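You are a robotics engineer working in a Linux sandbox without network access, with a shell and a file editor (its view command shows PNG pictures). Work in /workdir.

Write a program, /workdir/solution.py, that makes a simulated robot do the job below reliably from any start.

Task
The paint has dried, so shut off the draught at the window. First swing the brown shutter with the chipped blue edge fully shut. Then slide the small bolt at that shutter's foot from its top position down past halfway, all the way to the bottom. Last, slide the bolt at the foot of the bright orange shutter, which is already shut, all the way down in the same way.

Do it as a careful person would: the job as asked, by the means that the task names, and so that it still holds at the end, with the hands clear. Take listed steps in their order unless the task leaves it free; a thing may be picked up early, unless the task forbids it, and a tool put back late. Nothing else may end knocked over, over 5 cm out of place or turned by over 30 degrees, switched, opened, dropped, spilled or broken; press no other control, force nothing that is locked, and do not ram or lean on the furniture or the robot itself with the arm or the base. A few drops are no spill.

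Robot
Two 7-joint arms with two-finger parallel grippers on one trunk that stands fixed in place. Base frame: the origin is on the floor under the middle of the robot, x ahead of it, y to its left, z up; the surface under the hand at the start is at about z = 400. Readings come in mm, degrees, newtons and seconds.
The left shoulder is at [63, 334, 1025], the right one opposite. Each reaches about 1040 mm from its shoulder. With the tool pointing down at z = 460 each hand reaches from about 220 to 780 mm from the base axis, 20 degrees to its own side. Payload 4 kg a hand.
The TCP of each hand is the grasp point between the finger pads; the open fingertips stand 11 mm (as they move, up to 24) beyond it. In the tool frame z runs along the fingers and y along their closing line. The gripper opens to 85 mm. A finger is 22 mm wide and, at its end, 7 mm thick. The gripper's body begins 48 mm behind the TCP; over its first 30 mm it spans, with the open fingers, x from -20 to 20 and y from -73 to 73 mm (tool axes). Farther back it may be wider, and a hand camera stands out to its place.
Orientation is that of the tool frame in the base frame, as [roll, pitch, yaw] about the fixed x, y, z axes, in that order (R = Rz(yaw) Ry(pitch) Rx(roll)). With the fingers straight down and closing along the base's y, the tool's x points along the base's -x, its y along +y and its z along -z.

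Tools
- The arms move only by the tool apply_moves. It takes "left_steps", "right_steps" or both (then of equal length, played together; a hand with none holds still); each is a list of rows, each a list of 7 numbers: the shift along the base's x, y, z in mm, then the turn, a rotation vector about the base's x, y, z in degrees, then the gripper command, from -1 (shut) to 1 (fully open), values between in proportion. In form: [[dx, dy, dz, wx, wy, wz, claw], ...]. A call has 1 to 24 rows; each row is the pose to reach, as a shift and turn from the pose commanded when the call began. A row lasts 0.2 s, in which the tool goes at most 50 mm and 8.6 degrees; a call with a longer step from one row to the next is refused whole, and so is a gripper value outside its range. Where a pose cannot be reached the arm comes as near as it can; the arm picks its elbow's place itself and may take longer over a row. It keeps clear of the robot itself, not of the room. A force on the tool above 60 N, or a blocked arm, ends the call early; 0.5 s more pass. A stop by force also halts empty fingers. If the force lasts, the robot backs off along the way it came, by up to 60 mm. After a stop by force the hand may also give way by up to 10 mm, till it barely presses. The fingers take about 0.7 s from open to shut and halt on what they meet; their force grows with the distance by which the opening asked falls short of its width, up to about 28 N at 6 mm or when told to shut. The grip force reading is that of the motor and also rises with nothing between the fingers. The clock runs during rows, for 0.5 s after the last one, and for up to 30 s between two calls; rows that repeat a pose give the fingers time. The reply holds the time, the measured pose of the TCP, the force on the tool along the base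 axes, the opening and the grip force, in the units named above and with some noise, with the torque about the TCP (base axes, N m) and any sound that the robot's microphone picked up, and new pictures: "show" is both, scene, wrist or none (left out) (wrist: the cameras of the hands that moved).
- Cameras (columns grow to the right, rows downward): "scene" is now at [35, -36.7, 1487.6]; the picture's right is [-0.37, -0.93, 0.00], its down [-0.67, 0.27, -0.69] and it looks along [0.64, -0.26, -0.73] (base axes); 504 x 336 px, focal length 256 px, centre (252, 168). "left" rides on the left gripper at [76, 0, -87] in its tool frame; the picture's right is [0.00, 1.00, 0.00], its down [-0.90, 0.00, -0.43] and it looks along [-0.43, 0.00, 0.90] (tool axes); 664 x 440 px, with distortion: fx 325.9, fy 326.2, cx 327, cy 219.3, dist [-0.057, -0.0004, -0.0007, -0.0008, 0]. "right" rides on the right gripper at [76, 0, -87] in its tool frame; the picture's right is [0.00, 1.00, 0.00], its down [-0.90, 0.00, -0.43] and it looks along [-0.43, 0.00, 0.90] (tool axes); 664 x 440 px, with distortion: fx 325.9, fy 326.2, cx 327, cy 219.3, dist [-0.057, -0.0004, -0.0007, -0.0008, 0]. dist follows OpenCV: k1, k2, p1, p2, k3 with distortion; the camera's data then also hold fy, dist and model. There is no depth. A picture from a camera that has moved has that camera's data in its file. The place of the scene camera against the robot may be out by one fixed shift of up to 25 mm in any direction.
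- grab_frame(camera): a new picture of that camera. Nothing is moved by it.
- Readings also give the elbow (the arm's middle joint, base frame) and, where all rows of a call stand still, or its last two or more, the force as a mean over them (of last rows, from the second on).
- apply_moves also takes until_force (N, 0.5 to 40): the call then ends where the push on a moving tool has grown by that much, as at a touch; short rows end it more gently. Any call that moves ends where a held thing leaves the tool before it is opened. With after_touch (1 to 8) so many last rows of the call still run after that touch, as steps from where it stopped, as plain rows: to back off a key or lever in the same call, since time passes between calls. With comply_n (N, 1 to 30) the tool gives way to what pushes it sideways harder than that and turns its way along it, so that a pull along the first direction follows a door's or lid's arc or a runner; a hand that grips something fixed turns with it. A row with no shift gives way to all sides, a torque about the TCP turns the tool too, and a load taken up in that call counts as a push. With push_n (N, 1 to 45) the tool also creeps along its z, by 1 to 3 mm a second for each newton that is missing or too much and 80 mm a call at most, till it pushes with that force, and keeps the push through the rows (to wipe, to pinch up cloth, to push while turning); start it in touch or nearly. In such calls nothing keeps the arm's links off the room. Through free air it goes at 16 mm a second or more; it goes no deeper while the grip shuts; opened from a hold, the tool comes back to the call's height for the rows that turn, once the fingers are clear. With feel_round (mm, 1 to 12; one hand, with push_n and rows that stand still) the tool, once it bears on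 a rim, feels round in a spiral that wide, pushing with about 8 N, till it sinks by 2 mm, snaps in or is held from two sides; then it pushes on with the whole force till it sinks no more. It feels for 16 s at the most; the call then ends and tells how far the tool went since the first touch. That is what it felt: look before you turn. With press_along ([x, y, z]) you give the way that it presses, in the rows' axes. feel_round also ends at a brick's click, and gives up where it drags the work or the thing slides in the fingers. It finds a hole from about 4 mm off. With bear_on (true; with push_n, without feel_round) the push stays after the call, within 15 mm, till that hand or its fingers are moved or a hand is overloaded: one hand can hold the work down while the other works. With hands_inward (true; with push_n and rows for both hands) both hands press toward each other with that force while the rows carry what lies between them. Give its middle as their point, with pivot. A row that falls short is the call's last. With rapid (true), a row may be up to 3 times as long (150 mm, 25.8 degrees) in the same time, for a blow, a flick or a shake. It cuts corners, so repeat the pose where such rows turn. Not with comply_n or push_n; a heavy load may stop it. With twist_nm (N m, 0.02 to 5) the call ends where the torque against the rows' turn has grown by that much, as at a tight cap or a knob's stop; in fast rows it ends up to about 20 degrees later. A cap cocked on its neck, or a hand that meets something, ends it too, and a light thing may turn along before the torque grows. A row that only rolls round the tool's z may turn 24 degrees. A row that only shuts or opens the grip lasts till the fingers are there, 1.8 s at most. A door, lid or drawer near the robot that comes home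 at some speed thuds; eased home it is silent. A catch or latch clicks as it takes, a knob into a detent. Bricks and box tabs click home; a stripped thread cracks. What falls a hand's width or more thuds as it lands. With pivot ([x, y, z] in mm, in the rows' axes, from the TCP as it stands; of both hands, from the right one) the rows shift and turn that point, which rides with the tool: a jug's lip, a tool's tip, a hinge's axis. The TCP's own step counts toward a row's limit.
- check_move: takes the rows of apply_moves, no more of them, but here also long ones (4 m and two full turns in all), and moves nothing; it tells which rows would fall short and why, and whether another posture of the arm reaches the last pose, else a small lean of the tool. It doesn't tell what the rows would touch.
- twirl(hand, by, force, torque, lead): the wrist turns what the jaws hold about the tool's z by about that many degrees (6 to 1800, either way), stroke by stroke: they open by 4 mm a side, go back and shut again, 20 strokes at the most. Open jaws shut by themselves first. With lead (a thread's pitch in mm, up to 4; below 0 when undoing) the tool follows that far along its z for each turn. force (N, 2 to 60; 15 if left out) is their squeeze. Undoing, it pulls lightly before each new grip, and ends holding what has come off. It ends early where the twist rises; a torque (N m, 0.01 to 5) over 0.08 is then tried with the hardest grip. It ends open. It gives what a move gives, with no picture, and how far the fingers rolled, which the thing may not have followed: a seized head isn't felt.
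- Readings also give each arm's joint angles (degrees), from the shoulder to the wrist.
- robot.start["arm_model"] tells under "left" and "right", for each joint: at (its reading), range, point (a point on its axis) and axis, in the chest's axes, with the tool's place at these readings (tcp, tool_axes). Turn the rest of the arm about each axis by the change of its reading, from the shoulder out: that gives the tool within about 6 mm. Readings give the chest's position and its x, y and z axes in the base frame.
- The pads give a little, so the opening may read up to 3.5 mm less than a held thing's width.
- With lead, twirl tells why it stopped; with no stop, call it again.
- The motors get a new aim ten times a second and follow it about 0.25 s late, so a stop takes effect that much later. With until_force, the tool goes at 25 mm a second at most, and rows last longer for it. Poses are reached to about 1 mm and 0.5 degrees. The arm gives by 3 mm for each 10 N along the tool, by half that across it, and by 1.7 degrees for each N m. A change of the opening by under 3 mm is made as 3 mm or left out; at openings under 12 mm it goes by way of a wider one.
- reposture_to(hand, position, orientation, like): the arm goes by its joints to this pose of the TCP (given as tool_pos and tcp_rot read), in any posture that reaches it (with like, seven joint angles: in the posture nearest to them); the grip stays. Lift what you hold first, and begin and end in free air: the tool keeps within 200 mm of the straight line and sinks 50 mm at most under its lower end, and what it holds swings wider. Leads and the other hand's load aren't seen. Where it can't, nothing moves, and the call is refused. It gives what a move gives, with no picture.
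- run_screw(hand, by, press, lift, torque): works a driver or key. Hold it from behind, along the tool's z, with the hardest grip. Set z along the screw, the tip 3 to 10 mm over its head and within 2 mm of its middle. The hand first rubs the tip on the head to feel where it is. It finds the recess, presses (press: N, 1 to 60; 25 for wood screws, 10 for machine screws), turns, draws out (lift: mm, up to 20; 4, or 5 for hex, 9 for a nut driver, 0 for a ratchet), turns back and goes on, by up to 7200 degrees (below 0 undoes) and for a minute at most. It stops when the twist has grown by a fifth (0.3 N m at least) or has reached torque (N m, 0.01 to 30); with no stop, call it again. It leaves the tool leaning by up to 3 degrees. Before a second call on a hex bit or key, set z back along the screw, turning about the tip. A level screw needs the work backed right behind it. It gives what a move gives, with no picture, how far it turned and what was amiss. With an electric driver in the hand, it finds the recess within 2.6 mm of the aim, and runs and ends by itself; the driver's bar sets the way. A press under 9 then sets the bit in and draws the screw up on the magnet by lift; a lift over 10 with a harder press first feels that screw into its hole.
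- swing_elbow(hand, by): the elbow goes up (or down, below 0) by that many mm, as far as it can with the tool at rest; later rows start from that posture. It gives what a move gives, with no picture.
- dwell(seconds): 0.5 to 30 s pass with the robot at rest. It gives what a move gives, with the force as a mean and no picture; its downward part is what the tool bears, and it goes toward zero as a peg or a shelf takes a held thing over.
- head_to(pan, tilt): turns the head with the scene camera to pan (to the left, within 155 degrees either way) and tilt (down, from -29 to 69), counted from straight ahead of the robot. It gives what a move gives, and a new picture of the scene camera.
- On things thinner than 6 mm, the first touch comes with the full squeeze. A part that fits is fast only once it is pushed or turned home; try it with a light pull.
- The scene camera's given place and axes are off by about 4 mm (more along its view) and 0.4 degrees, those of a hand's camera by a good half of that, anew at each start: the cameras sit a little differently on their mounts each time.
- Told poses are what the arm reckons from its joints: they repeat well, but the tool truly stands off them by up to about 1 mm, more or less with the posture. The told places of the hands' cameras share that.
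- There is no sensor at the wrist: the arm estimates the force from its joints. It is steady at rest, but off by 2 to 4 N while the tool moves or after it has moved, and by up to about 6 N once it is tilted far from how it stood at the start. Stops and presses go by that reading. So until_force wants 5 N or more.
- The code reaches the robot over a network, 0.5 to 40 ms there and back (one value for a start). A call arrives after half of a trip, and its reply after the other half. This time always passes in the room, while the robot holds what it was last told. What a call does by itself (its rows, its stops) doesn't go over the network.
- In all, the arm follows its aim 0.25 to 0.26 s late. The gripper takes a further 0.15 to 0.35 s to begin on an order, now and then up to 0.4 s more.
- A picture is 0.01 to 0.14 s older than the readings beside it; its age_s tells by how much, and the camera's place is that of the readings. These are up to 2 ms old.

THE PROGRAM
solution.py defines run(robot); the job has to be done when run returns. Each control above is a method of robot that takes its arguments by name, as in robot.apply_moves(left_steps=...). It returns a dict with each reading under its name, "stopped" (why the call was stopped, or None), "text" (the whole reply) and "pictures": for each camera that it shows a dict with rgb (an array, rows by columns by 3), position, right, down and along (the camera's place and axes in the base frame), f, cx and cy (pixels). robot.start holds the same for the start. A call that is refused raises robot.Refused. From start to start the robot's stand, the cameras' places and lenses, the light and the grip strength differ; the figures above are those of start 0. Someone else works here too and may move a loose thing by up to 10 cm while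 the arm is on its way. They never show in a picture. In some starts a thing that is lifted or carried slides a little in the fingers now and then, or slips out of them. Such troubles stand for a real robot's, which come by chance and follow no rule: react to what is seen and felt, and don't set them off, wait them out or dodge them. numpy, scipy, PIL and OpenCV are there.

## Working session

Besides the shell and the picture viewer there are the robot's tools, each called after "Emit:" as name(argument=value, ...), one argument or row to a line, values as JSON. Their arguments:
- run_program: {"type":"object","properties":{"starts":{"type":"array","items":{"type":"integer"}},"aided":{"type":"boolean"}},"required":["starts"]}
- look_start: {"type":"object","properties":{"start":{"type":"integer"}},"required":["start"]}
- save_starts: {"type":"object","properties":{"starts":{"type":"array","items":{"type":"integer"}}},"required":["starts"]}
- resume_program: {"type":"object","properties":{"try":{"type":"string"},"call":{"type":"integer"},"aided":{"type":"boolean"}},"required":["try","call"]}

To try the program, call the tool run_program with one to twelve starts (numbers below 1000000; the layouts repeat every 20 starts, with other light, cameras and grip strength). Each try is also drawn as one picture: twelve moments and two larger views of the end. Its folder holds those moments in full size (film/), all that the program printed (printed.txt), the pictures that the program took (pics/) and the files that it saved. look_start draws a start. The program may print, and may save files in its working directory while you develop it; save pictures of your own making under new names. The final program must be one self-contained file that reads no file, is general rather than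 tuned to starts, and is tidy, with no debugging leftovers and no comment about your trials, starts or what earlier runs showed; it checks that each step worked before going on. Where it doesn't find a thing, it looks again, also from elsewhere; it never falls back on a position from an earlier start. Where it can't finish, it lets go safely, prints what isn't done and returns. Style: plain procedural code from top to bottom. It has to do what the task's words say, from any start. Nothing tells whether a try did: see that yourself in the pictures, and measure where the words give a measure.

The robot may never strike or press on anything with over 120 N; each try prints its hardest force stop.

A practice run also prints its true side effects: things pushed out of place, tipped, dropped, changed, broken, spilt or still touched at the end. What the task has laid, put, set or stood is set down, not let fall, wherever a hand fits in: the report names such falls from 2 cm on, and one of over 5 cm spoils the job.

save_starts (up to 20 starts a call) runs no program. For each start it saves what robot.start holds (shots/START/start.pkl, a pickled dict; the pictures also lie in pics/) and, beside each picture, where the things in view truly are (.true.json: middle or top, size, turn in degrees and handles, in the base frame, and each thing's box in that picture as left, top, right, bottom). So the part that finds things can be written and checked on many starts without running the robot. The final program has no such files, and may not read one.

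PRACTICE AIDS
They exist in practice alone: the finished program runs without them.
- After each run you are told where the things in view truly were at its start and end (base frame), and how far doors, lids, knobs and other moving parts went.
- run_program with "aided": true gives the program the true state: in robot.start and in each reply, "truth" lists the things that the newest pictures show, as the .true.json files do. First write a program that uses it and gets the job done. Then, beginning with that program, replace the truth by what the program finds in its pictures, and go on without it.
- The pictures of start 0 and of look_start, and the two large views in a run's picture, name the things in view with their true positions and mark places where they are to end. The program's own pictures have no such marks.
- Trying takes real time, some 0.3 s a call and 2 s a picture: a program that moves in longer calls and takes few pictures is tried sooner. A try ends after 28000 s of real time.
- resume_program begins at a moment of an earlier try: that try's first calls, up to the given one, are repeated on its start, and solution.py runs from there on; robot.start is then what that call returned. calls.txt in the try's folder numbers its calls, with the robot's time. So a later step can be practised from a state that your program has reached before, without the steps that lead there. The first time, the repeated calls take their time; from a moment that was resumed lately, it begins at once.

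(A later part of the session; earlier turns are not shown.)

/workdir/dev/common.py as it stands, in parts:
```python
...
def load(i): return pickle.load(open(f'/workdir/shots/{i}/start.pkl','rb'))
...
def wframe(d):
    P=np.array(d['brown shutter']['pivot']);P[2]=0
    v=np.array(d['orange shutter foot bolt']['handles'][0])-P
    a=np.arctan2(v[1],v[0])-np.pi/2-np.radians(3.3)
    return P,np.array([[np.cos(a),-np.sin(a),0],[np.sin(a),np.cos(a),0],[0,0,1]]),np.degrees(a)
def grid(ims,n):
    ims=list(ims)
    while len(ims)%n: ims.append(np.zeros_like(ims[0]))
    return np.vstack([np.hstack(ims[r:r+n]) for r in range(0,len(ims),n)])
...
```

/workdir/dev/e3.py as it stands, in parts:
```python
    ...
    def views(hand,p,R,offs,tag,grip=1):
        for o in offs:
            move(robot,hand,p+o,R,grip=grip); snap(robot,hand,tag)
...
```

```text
truly, at the end (base frame, mm): brown shutter middle [822.0, -210.0, 1291.0], turned to -0.0 degrees (shut 0.0, open 72.0); brown shutter foot bolt middle [775.0, -36.0, 803.0], slid to 0.0 (shut 25.0, open 0.0); orange shutter foot bolt middle [727.0, 379.0, 803.0], slid to 0.0 (shut 25.0, open 0.0); plaster chip middle [636.0, 454.0, 725.0], turned 57.0 degrees; plaster chip middle [615.0, 445.0, 725.0], turned 17.0 degrees; plaster chip middle [635.0, 454.0, 722.0], turned -13.0 degrees; plaster chip middle [613.0, 443.0, 722.0], turned -53.0 degrees; plaster chip middle [659.0, 437.0, 721.0], turned -12.0 degrees; plaster chip middle [636.0, 467.0, 722.0], turned -83.0 degrees; plaster chip middle [661.0, 456.0, 722.0], turned -83.0 degrees; plaster chip middle [613.0, 473.0, 722.0], turned -63.0 degrees; plaster chip middle [630.0, 493.0, 725.0], turned 87.0 degrees; plaster chip middle [654.0, 484.0, 722.0], turned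 27.0 degrees; plaster chip middle [629.0, 493.0, 722.0], turned 17.0 degrees; plaster chip middle [679.0, 464.0, 721.0], turned 24.0 degrees; plaster chip middle [686.0, 445.0, 722.0], turned -73.0 degrees
truly, parts that move: brown shutter turns from 0 (shut) to 72 (open) degrees: 14.3 at the start, -0 to 14.3 on the way, -0 at the end; brown shutter foot bolt slides from 25 (shut) to 0 (open) mm: 0 at the start, 0 to 0 on the way, 0 at the end; orange shutter foot bolt slides from 25 (shut) to 0 (open) mm: 0 at the start, 0 to 0 on the way, 0 at the end; orange shutter turns from 0 (shut) to 100 (open) degrees: 0 at the start, 0 to 0 on the way, 0 at the end; bristles turns from 0 (shut) to 28 (open) degrees: 0.2 at the start, 0.2 to 0.2 on the way, 0.2 at the end
w lies on the row's line, as far along as the tool got
time: 21.1
left_tool_pos: [374.5, 184.1, 1110.1]
left_tcp_rot: [179.8, 37.9, -173.5]
left_ft_force: [0.1, 1.0, 1.0]
left_moment: [0.01, 0.2, -0.25]
left_grip_width: 85.3
left_grip_force: 0.0
left_joint angles: [2.5, -16.2, -35.8, 116.7, 22.1, 51.2, 123.9]
left_elbow: [-60.9, 341.9, 1428.0]
right_tool_pos: [783.1, -112.2, 890.5]
right_tcp_rot: [179.9, 34.5, -173.5]
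right_ft_force: [-2.0, 1.4, 0.6]
right_moment: [-0.3, 0.13, -0.27]
right_grip_width: 0.0
right_grip_force: 22.9
right_joint angles: [-136.9, -59.0, -123.0, 71.3, -64.7, 42.2, -151.8]
right_elbow: [315.0, -71.0, 1236.9]
right joints allow a turn about the tool's z of: [20.0, -360.0]
chest position: [-0.0, -0.1, 1024.7]
chest axes: [[1.0, 0.0, 0.0], [0.0, 1.0, 0.0], [0.0, 0.0, 1.0]]
head pan, tilt: [0.6, 35.4]
stopped in row 16 (right hand): the force on the tool changed by as much as was asked; the commanded pose now lies on the row's line, as far along as the tool got
right to [ 693.8 -102.   900. ] at [ 693.4 -101.1  899.2] rot err 0.6 F [-1.8, 1.0, -0.9] J [-126.0, -50.3, -122.7, 91.1, -68.6, 33.0, -143.2] elb [239.9, -56.0, 1288.9] None
right to [ 695.4 -115.9  895. ] at [ 696.  -116.2  894.5] rot err 0.3 F [0.5, 1.9, 0.5] J [-127.7, -49.2, -125.4, 94.3, -74.1, 28.4, -135.4] elb [243.9, -66.0, 1296.0] None
right to [667.6 -48.6 925. ] at [667.6 -48.  925.3] rot err 0.3 F [-1.3, 0.2, 1.9] J [-116.2, -50.2, -117.6, 91.2, -64.2, 32.7, -153.6] elb [191.1, -29.9, 1290.2] None
right to [679.5  23.2 895. ] at [680.1  23.1 895.2] rot err 0.3 F [-2.3, -0.6, 3.9] J [-113.5, -58.8, -116.3, 81.8, -62.8, 34.9, -165.9] elb [191.9, 9.1, 1238.2] None
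right to [ 430.5 -132.  1050. ] at [ 430.  -132.4 1048.8] rot err 0.4 F [-1.6, 1.9, -0.3] J [-64.7, -34.3, -67.8, 118.2, -44.6, 44.8, -158.6] elb [-52.0, -115.1, 1369.2] None
left to [ 464.7  274.5 1000. ] at [ 464.7  274.6 1000.2] rot err 0.1 F [-1.0, 2.4, 0.0] J [-5.4, -0.6, -23.2, 128.2, 35.6, 23.8, 126.4] elb [52.0, 335.0, 1446.2] None
left to [648.  299.4 895. ] at [648.  299.9 895.5] rot err 0.4 F [0.1, 0.3, 0.6] J [8.5, 30.0, 2.0, 112.7, 90.2, 7.1, 78.5] elb [269.0, 304.1, 1389.1] None
left to [620.2 366.7 925. ] at [620.3 365.9 924.6] rot err 0.5 F [1.7, -2.1, 0.0] J [-14.8, 25.1, -17.0, 115.6, 79.2, 10.7, 99.9] elb [229.8, 381.0, 1406.8] None
left to [632.2 438.5 895. ] at [632.2 439.4 894.7] rot err 0.4 F [-0.2, 1.5, 0.4] J [-7.3, 29.4, 8.2, 114.1, 83.5, -8.4, 100.4] elb [265.0, 361.8, 1390.8] None

start 1016: the program ran to its end; ended at 32 s after 31 calls; force stops 0; side effects: none; picture: runs/008_start1016/film.png
truly, at the start (base frame, mm): brown shutter middle [779.0, -428.0, 1291.0], turned to 14.3 degrees (shut 0.0, open 72.0); brown shutter foot bolt middle [727.0, -256.0, 803.0], slid to 0.0 (shut 25.0, open 0.0); orange shutter foot bolt middle [861.0, 168.0, 803.0], slid to 0.0 (shut 25.0, open 0.0)
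truly, at the end (base frame, mm): brown shutter middle [823.0, -427.0, 1291.0], turned to -0.0 degrees (shut 0.0, open 72.0); brown shutter foot bolt middle [815.0, -248.0, 803.0], slid to 0.0 (shut 25.0, open 0.0); orange shutter foot bolt middle [861.0, 168.0, 803.0], slid to 0.0 (shut 25.0, open 0.0); plaster chip middle [788.0, 261.0, 725.0], turned 44.0 degrees; plaster chip middle [766.0, 257.0, 725.0], turned 4.0 degrees; plaster chip middle [788.0, 261.0, 722.0], turned -26.0 degrees; plaster chip middle [764.0, 256.0, 722.0], turned -66.0 degrees; plaster chip middle [807.0, 239.0, 721.0], turned -25.0 degrees; plaster chip middle [792.0, 274.0, 722.0], turned -96.0 degrees; plaster chip middle [813.0, 258.0, 722.0], turned -96.0 degrees; plaster chip middle [771.0, 285.0, 722.0], turned -76.0 degrees; plaster chip middle [791.0, 301.0, 725.0], turned 74.0 degrees; plaster chip middle [813.0, 286.0, 722.0], turned 14.0 degrees; plaster chip middle [836.0, 241.0, 722.0], turned -86.0 degrees; plaster chip middle [833.0, 261.0, 721.0], turned 11.0 degrees; plaster chip middle [791.0, 301.0, 722.0], turned 4.0 degrees
truly, parts that move: brown shutter turns from 0 (shut) to 72 (open) degrees: 14.3 at the start, -0 to 14.3 on the way, -0 at the end; brown shutter foot bolt slides from 25 (shut) to 0 (open) mm: 0 at the start, 0 to 0 on the way, 0 at the end; orange shutter foot bolt slides from 25 (shut) to 0 (open) mm: 0 at the start, 0 to 0 on the way, 0 at the end; bristles turns from 0 (shut) to 28 (open) degrees: 0.2 at the start, 0.2 to 0.2 on the way, 0.2 at the end; orange shutter turns from 0 (shut) to 100 (open) degrees: 0 at the start, 0 to 0 on the way, 0 at the end
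he commanded pose now lies on the row's line, as far along as the tool got
time: 19.4
left_tool_pos: [473.5, 55.5, 1109.8]
left_tcp_rot: [180.0, 38.1, 173.6]
left_ft_force: [2.6, 0.3, -0.8]
left_moment: [-0.32, 0.17, 0.01]
left_grip_width: 85.3
left_grip_force: 0.0
left_joint angles: [38.3, 5.4, -11.0, 101.4, 35.1, 48.9, 119.6]
left_elbow: [94.0, 310.0, 1444.0]
right_tool_pos: [806.1, -323.6, 889.9]
right_tcp_rot: [-179.5, 35.0, 173.9]
right_ft_force: [0.8, 3.1, 1.4]
right_moment: [-0.33, 0.2, -0.32]
right_grip_width: 0.0
right_grip_force: 25.7
right_joint angles: [-19.9, 56.0, -47.4, 74.9, 73.1, 42.1, 123.9]
right_elbow: [383.0, -454.9, 1263.9]
right joints allow a turn about the tool's z of: [360.0, -50.0]
chest position: [0.0, -0.0, 1024.9]
chest axes: [[1.0, 0.0, 0.0], [0.0, 1.0, 0.0], [0.0, 0.0, 1.0]]
head pan, tilt: [-5.0, 41.4]
stopped in row 16 (right hand): the force on the tool changed by as much as was asked; the commanded pose now lies on the row's line, as far along as the tool got
right to [ 721.8 -294.2  900. ] at [ 721.8 -294.4  900.1] rot err 0.3 F [-1.2, 2.0, 1.2] J [-20.0, 45.4, -44.4, 93.7, 78.3, 36.6, 107.0] elb [336.1, -438.0, 1323.9] None
right to [ 720.2 -308.1  895. ] at [ 720.1 -307.9  895.6] rot err 0.3 F [1.3, 3.5, 0.1] J [-21.1, 44.7, -42.6, 97.2, 85.7, 33.1, 100.1] elb [331.1, -441.8, 1327.0] None
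right to [ 708.1 -236.3  925. ] at [ 709.2 -236.   924.4] rot err 0.2 F [2.0, 1.5, 3.0] J [-13.0, 42.3, -44.1, 95.3, 80.6, 39.8, 98.4] elb [330.9, -399.9, 1339.0] None
right to [ 735.7 -168.9  895. ] at [ 735.7 -169.7  895.2] rot err 0.3 F [0.8, 2.3, -0.1] J [-3.0, 49.2, -42.1, 87.4, 83.4, 44.8, 94.0] elb [374.9, -354.0, 1303.1] None
right to [ 458.4 -264.9 1050. ] at [ 457.6 -264.3 1049.7] rot err 0.1 F [0.4, 0.5, 1.0] J [-47.2, -10.3, -56.9, 121.1, 3.4, 31.2, 159.3] elb [-0.9, -276.8, 1438.0] None
left to [ 582.   123.8 1000. ] at [582.5 124.3 999.9] rot err 0.2 F [2.4, -0.3, -1.7] J [23.4, 18.2, -6.2, 105.1, 33.0, 27.6, 132.2] elb [182.1, 282.8, 1424.8] None
left to [766.3 107.4 895. ] at [766.3 107.1 895.3] rot err 0.4 F [1.7, 0.3, -0.3] J [18.7, 45.5, -4.3, 79.8, 34.2, 21.2, 137.0] elb [345.1, 238.9, 1320.0] None
left to [754.1 179.2 925. ] at [753.1 178.9 925.1] rot err 0.3 F [2.4, -0.2, -1.7] J [8.5, 39.5, -9.7, 86.6, 34.6, 19.1, 143.1] elb [324.9, 296.0, 1349.9] None
left to [781.7 246.5 895. ] at [782.7 245.9 895.2] rot err 0.1 F [1.9, 0.5, -0.1] J [-2.1, 44.5, -15.1, 84.1, 35.6, 16.7, 150.3] elb [353.0, 346.1, 1325.8] None
```

```bash
cd /workdir/dev; grep -E "^(left|right) [0-9]" ../runs/008_start*/printed.txt | cut -c9-90; head -8 ../runs/008_start37/printed.txt | cut -c1-170; cat > t3.py <<'EOF'
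from common import *
import glob
ims=[]
for i in [1,24,1009,37,57]:
    P,T=pickle.load(open(f'../runs/008_start{i}/pics.pkl','rb'))
    for tag in('first','second','brown'):
        p=[p for p in P if p['tag']==tag][0]
        ims.append(cv2.resize(p['rgb'][::-1,::-1,::-1],None,fx=.75,fy=.75,interpolation=cv2.INTER_AREA))
cv2.imwrite('../m0.png',grid(ims,3))
EOF
python3 t3.py
```

```text
008_start1/printed.txt:left 18822 -6.085783714086976 -6.110714241735169
008_start1009/printed.txt:left 23465 3.0417190214080994 6.502496715245241
008_start1009/printed.txt:right 1109 52.82922638378588 6.502496715245241
008_start1016/printed.txt:left 14114 -7.874860461159968 -6.328308505974365
008_start1016/printed.txt:right 5624 18.524590479601148 -6.328308505974365
008_start17/printed.txt:left 36760 52.530318396111475 50.09631727663803
008_start17/printed.txt:right 3031 64.4638632649152 50.09631727663803
008_start2/printed.txt:left 17021 6.055239969340479 3.440056097946962
008_start2/printed.txt:right 1496 20.724421130079136 3.440056097946962
008_start21/printed.txt:left 19711 -0.8129130007889397 -6.110714241735169
008_start21/printed.txt:right 7047 32.56258624695908 -6.110714241735169
008_start24/printed.txt:left 22873 -0.49366357641700565 -6.7749341792539495
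008_start24/printed.txt:right 7953 19.10803501743258 -6.7749341792539495
008_start37/printed.txt:left 39833 57.73027629533526 50.09631727663803
008_start37/printed.txt:right 877 69.65690163711547 50.09631727663803
008_start4/printed.txt:left 14360 -9.568863188799694 -6.7749341792539495
008_start42/printed.txt:left 18186 2.4336535310958394 3.440056097946962
008_start42/printed.txt:right 3244 50.63680593997162 3.440056097946962
008_start5/printed.txt:left 17778 8.540937263088042 6.502496715245241
008_start57/printed.txt:left 33226 55.28199756855377 50.09631727663803
008_start57/printed.txt:right 1629 69.77327100778422 50.09631727663803
left 39833 57.73027629533526 50.09631727663803
right 877 69.65690163711547 50.09631727663803
left to [ 376.1  392.3 1103.3] at [ 375.6  392.7 1103.1] rot err 0.3 F [2.9, 3.5, 1.8] J [-105.8, -55.4, -43.3, 111.7, -39.9, 78.3, -175.1] elb [148.1, -8.1, 1260.0] None
left to [ 333.8  419.  1103.3] at [ 334.   418.9 1103.4] rot err 0.4 F [3.0, 2.9, 0.0] J [-108.8, -55.8, -34.9, 116.8, -40.2, 80.1, -162.8] elb [166.0, -2.9, 1257.8] None
left to [ 376.1  392.3 1163.3] at [ 376.7  392.1 1162.8] rot err 0.7 F [0.6, 2.0, 2.2] J [-116.9, -58.3, -33.9, 101.3, -44.1, 94.9, -166.3] elb [217.1, 6.0, 1243.0] None
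left to [ 210.8  404.9 1050. ] at [ 210.7  404.9 1050.5] rot err 0.6 F [2.4, 2.7, 0.8] J [-94.7, -63.0, -5.2, 138.3, -29.9, 75.6, -139.1] elb [84.9, -43.7, 1215.1] None
left to [ 164.8  443.4 1050. ] at [ 206.5  408.3 1050.5] rot err 0.3 F [2.2, 3.2, 1.5] J [-94.6, -62.4, -4.7, 138.3, -29.2, 75.2, -138.7] elb [85.0, -41.8, 1219.1] None
left to [ 210.8  404.9 1110. ] at [ 211.2  404.8 1110.4] rot err 0.3 F [2.0, 1.9, 1.4] J [-95.1, -59.7, -4.7, 127.5, -28.6, 82.3, -142.0] elb [87.0, -32.1, 1237.2] None
```

View /workdir/m0.png

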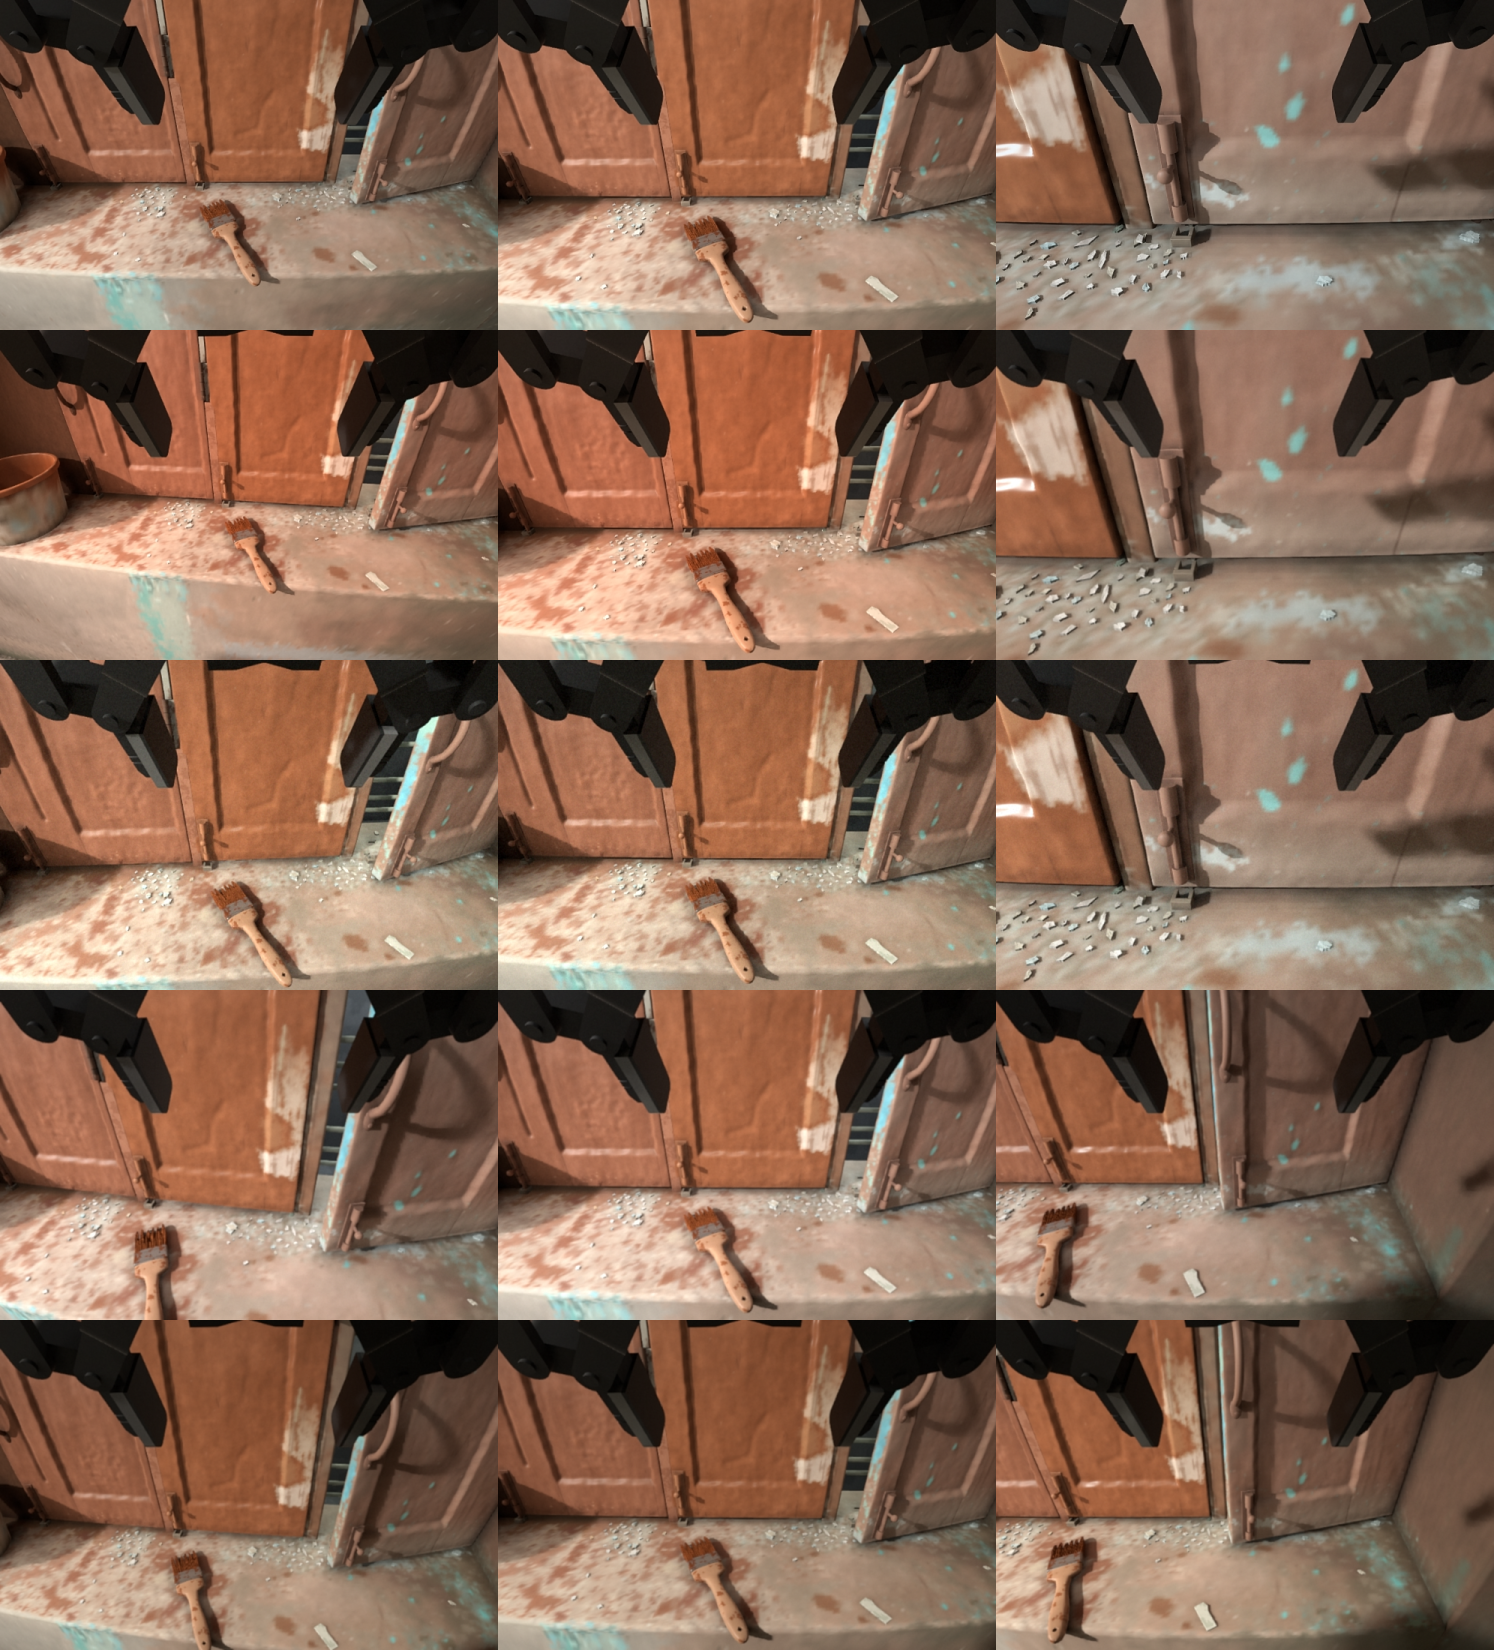

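```bash
cd /workdir/dev; cat > vis.py <<'EOF'
import cv2, numpy as np
def lens(pic):
    K=np.array([[pic['f'],0,pic['cx']],[0,pic.get('fy',pic['f']),pic['cy']],[0,0,1]])
    return K
def prepare(pic):
    K=lens(pic)
    rgb=cv2.undistort(pic['rgb'],K,np.array(pic.get('dist',np.zeros(5)),float))
    return {'rgb':rgb.astype(np.float32),'eye':np.array(pic['position'],float),'P':K@np.array([pic['right'],pic['down'],pic['along']])}
def pixel_rays(view):
    h,w=view['rgb'].shape[:2]
    u,v=np.meshgrid(np.arange(w),np.arange(h))
    return np.dstack([u,v,np.ones_like(u)])@np.linalg.inv(view['P']).T
def detail(view):
    g=np.log(view['rgb'].mean(2)+10)
    return cv2.GaussianBlur(g,(0,0),0.8)-cv2.GaussianBlur(g,(0,0),4)
def point_cloud(views):
    ref=views[0]; a=detail(ref); size=a.shape[::-1]
    box=lambda x:cv2.blur(x,(11,11))
    aa=box(a*a)
    inv=np.linspace(1/1200,1/250,110)
    others=[(v,detail(v)) for v in views[1:]]
    scores=[]
    for q in inv:
        s=[]
        for v,b in others:
            H=v['P']@np.linalg.inv(ref['P'])+q*np.outer(v['P']@(ref['eye']-v['eye']),[0,0,1])
            w=cv2.warpPerspective(b,H,size,flags=cv2.INTER_LINEAR|cv2.WARP_INVERSE_MAP)
            s.append(box(a*w)/np.sqrt(aa*box(w*w)+1e-10))
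        scores.append(np.mean(s,0))
    scores=np.array(scores)
    k=scores.argmax(0).clip(1,len(inv)-2)
    lo,mid,hi=(np.take_along_axis(scores,k[None]+j,0)[0] for j in(-1,0,1))
    sure=(mid>0.8)&(mid>lo)&(mid>hi)
    q=inv[k]+(inv[1]-inv[0])*0.5*(lo-hi)/np.minimum(lo-2*mid+hi,-1e-6)
    return ref['eye']+pixel_rays(ref)/q[...,None],sure
EOF
cat > t4.py <<'EOF'
from common import *
from vis import *
import time
ims=[]
for i,tag in [(1,'first'),(24,'second'),(1009,'first'),(37,'first')]:
    PI,T=pickle.load(open(f'../runs/008_start{i}/pics.pkl','rb'))
    P,R,a=wframe(T)
    V=[prepare(p) for p in PI if p['tag']==tag]
    t=time.time(); X,sure=point_cloud(V); print(time.time()-t,sure.mean())
    W=(X-P)@R
    im=cv2.applyColorMap(np.clip((W[...,0]+150)*255/200,0,255).astype('u1'),cv2.COLORMAP_JET); im[~sure]=0
    ims.append(im[::-1,::-1])
    top=np.zeros((440,664,3),'u1'); w=W[sure]; c=V[0]['rgb'][sure][:,::-1]
    m=w[:,2]>745
    u=(664-w[m,1]*.55).astype(int);v=(100-w[m,0]).astype(int);ok=(u>=0)&(u<664)&(v>=0)&(v<440)
    top[v[ok],u[ok]]=c[m][ok]; ims.append(top)
    h,e=np.histogram(w[:,2],np.arange(690,750,3)); print(e[h.argmax()],h)
cv2.imwrite('../m0.png',grid(ims,2))
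EOF
python3 t4.py
```

```text
0.8016619682312012 0.7175451807228915
729 [ 645  671  756 1029 1869 4724 7234 7814 7874 7380 6678 8688 9166 9324 7285 4215 2205 1172  861]
0.5618112087249756 0.6612986035049289
717 [    1     6    59    38    26   134   449  1779  9285 28814 24828  9151  3747  2696  2063  1635  1228  1042   977]
0.5319304466247559 0.5513862267250822
720 [   70    78   104   216   380   734  1728  3182  6973 14496 21990 14943  7016  2889  1731  1333  1048   995   766]
0.5197761058807373 0.6641566265060241
723 [   18    34    60   113   156   355   802  2169  5417 10411 15779 16917  8255  3600  2195  1808  1364  1173   974]
```

View /workdir/m0.png

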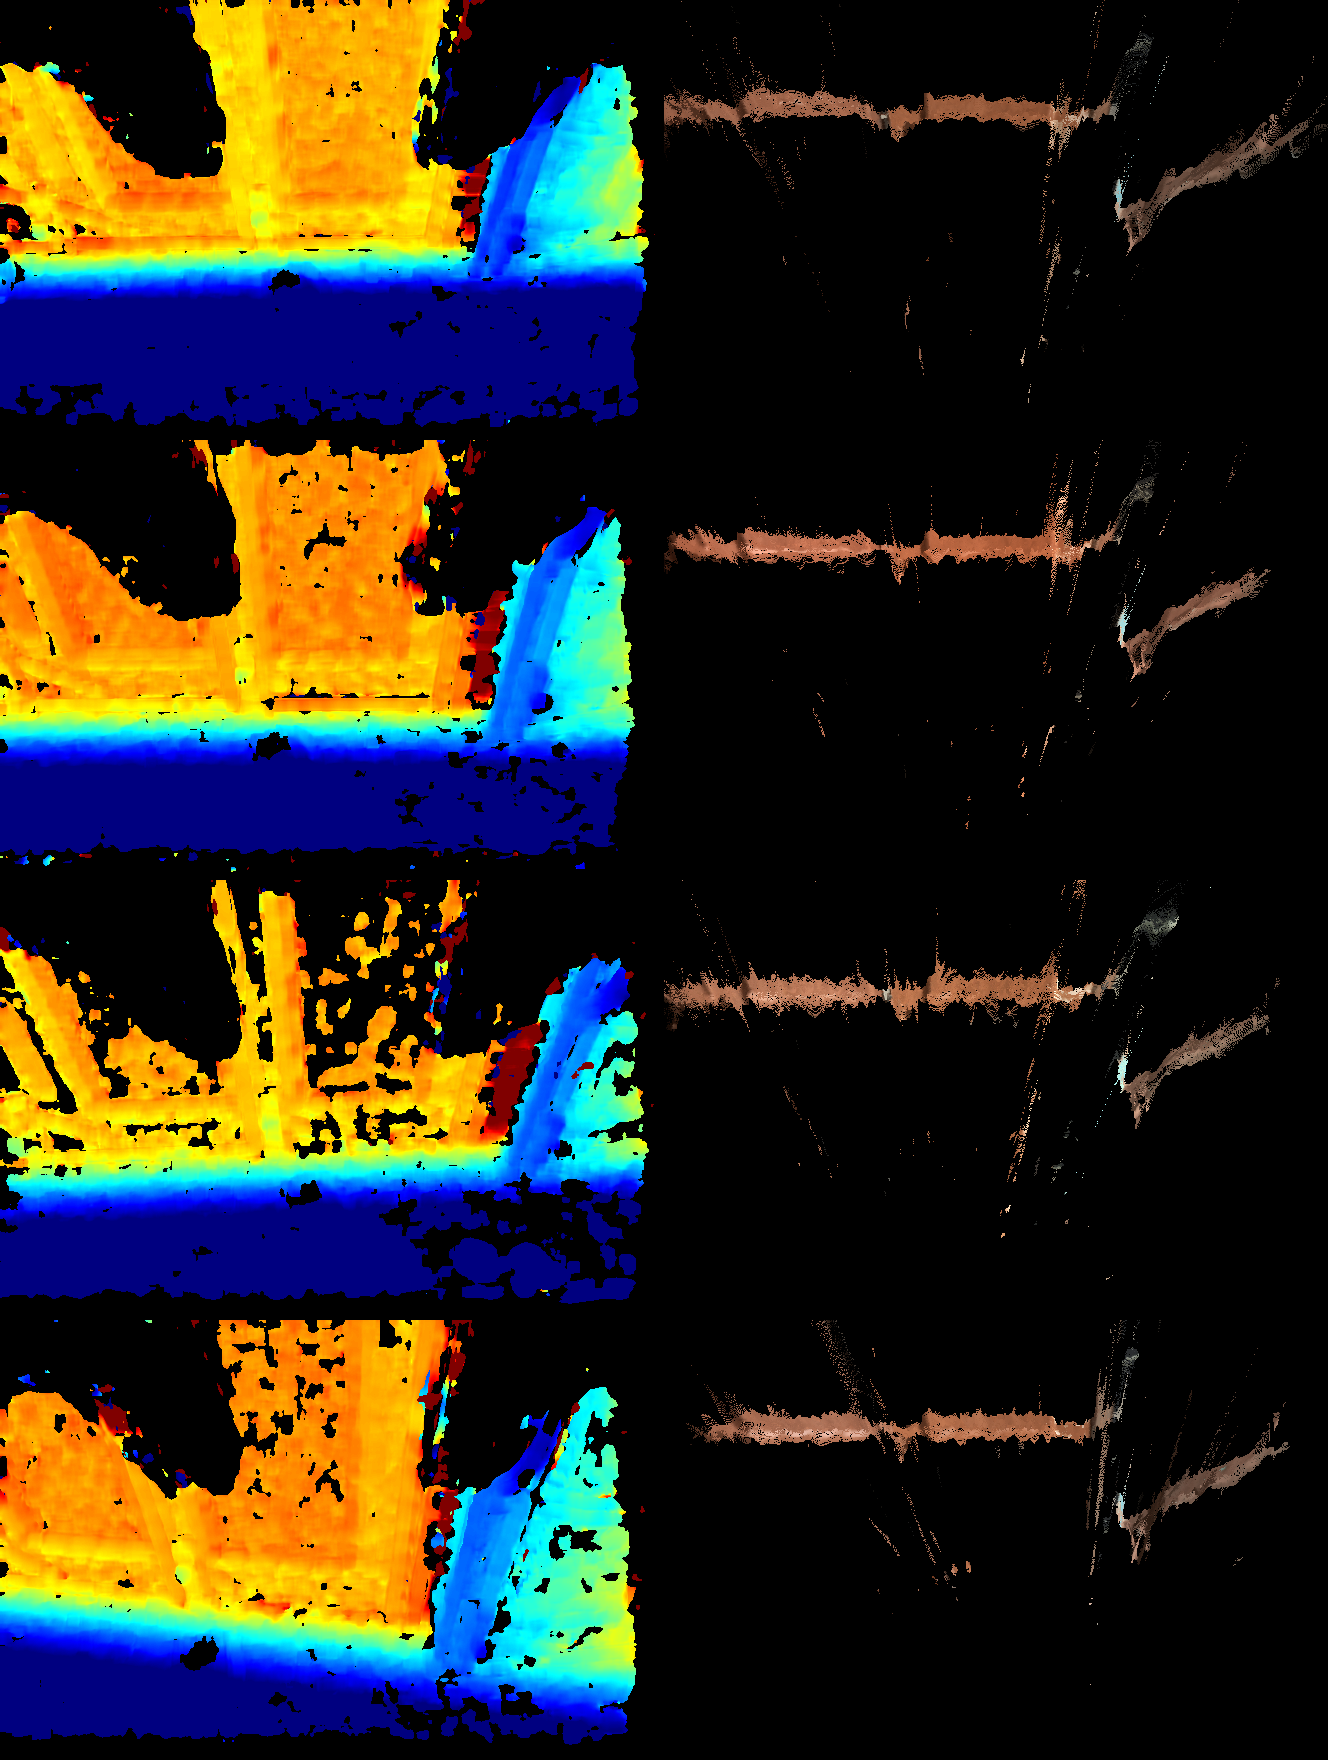

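```bash
cd /workdir/dev; cat > t5.py <<'EOF'
from common import *
from vis import *
ims=[]
for i in [1,24,1009]:
    PI,T=pickle.load(open(f'../runs/008_start{i}/pics.pkl','rb'))
    P,R,a=wframe(T)
    for tag,y in(('brown',356),('orange',774)):
      c=P+R@[-45,y,812]
      for p in [p for p in PI if p['tag']==tag]:
        v=prepare(p); q=v['P']@(c-v['eye']); uv=q[:2]/q[2]; r=326*7/q[2]
        s=3; M=np.array([[-s,0,130+s*uv[0]],[0,-s,190+s*uv[1]]])
        im=cv2.warpAffine(v['rgb'][...,::-1],M,(260,400),flags=cv2.INTER_CUBIC)
        im=np.clip((im-im.mean())*1.8+128,0,255).astype('u1')
        for t in range(0,360,45): cv2.circle(im,(int(130+s*r*np.cos(np.radians(t))),int(190+s*r*np.sin(np.radians(t)))),1,(0,255,0),-1)
        ims.append(im)
cv2.imwrite('../m0.png',grid(ims,6))
EOF
python3 t5.py
```

```text
(no output)
```

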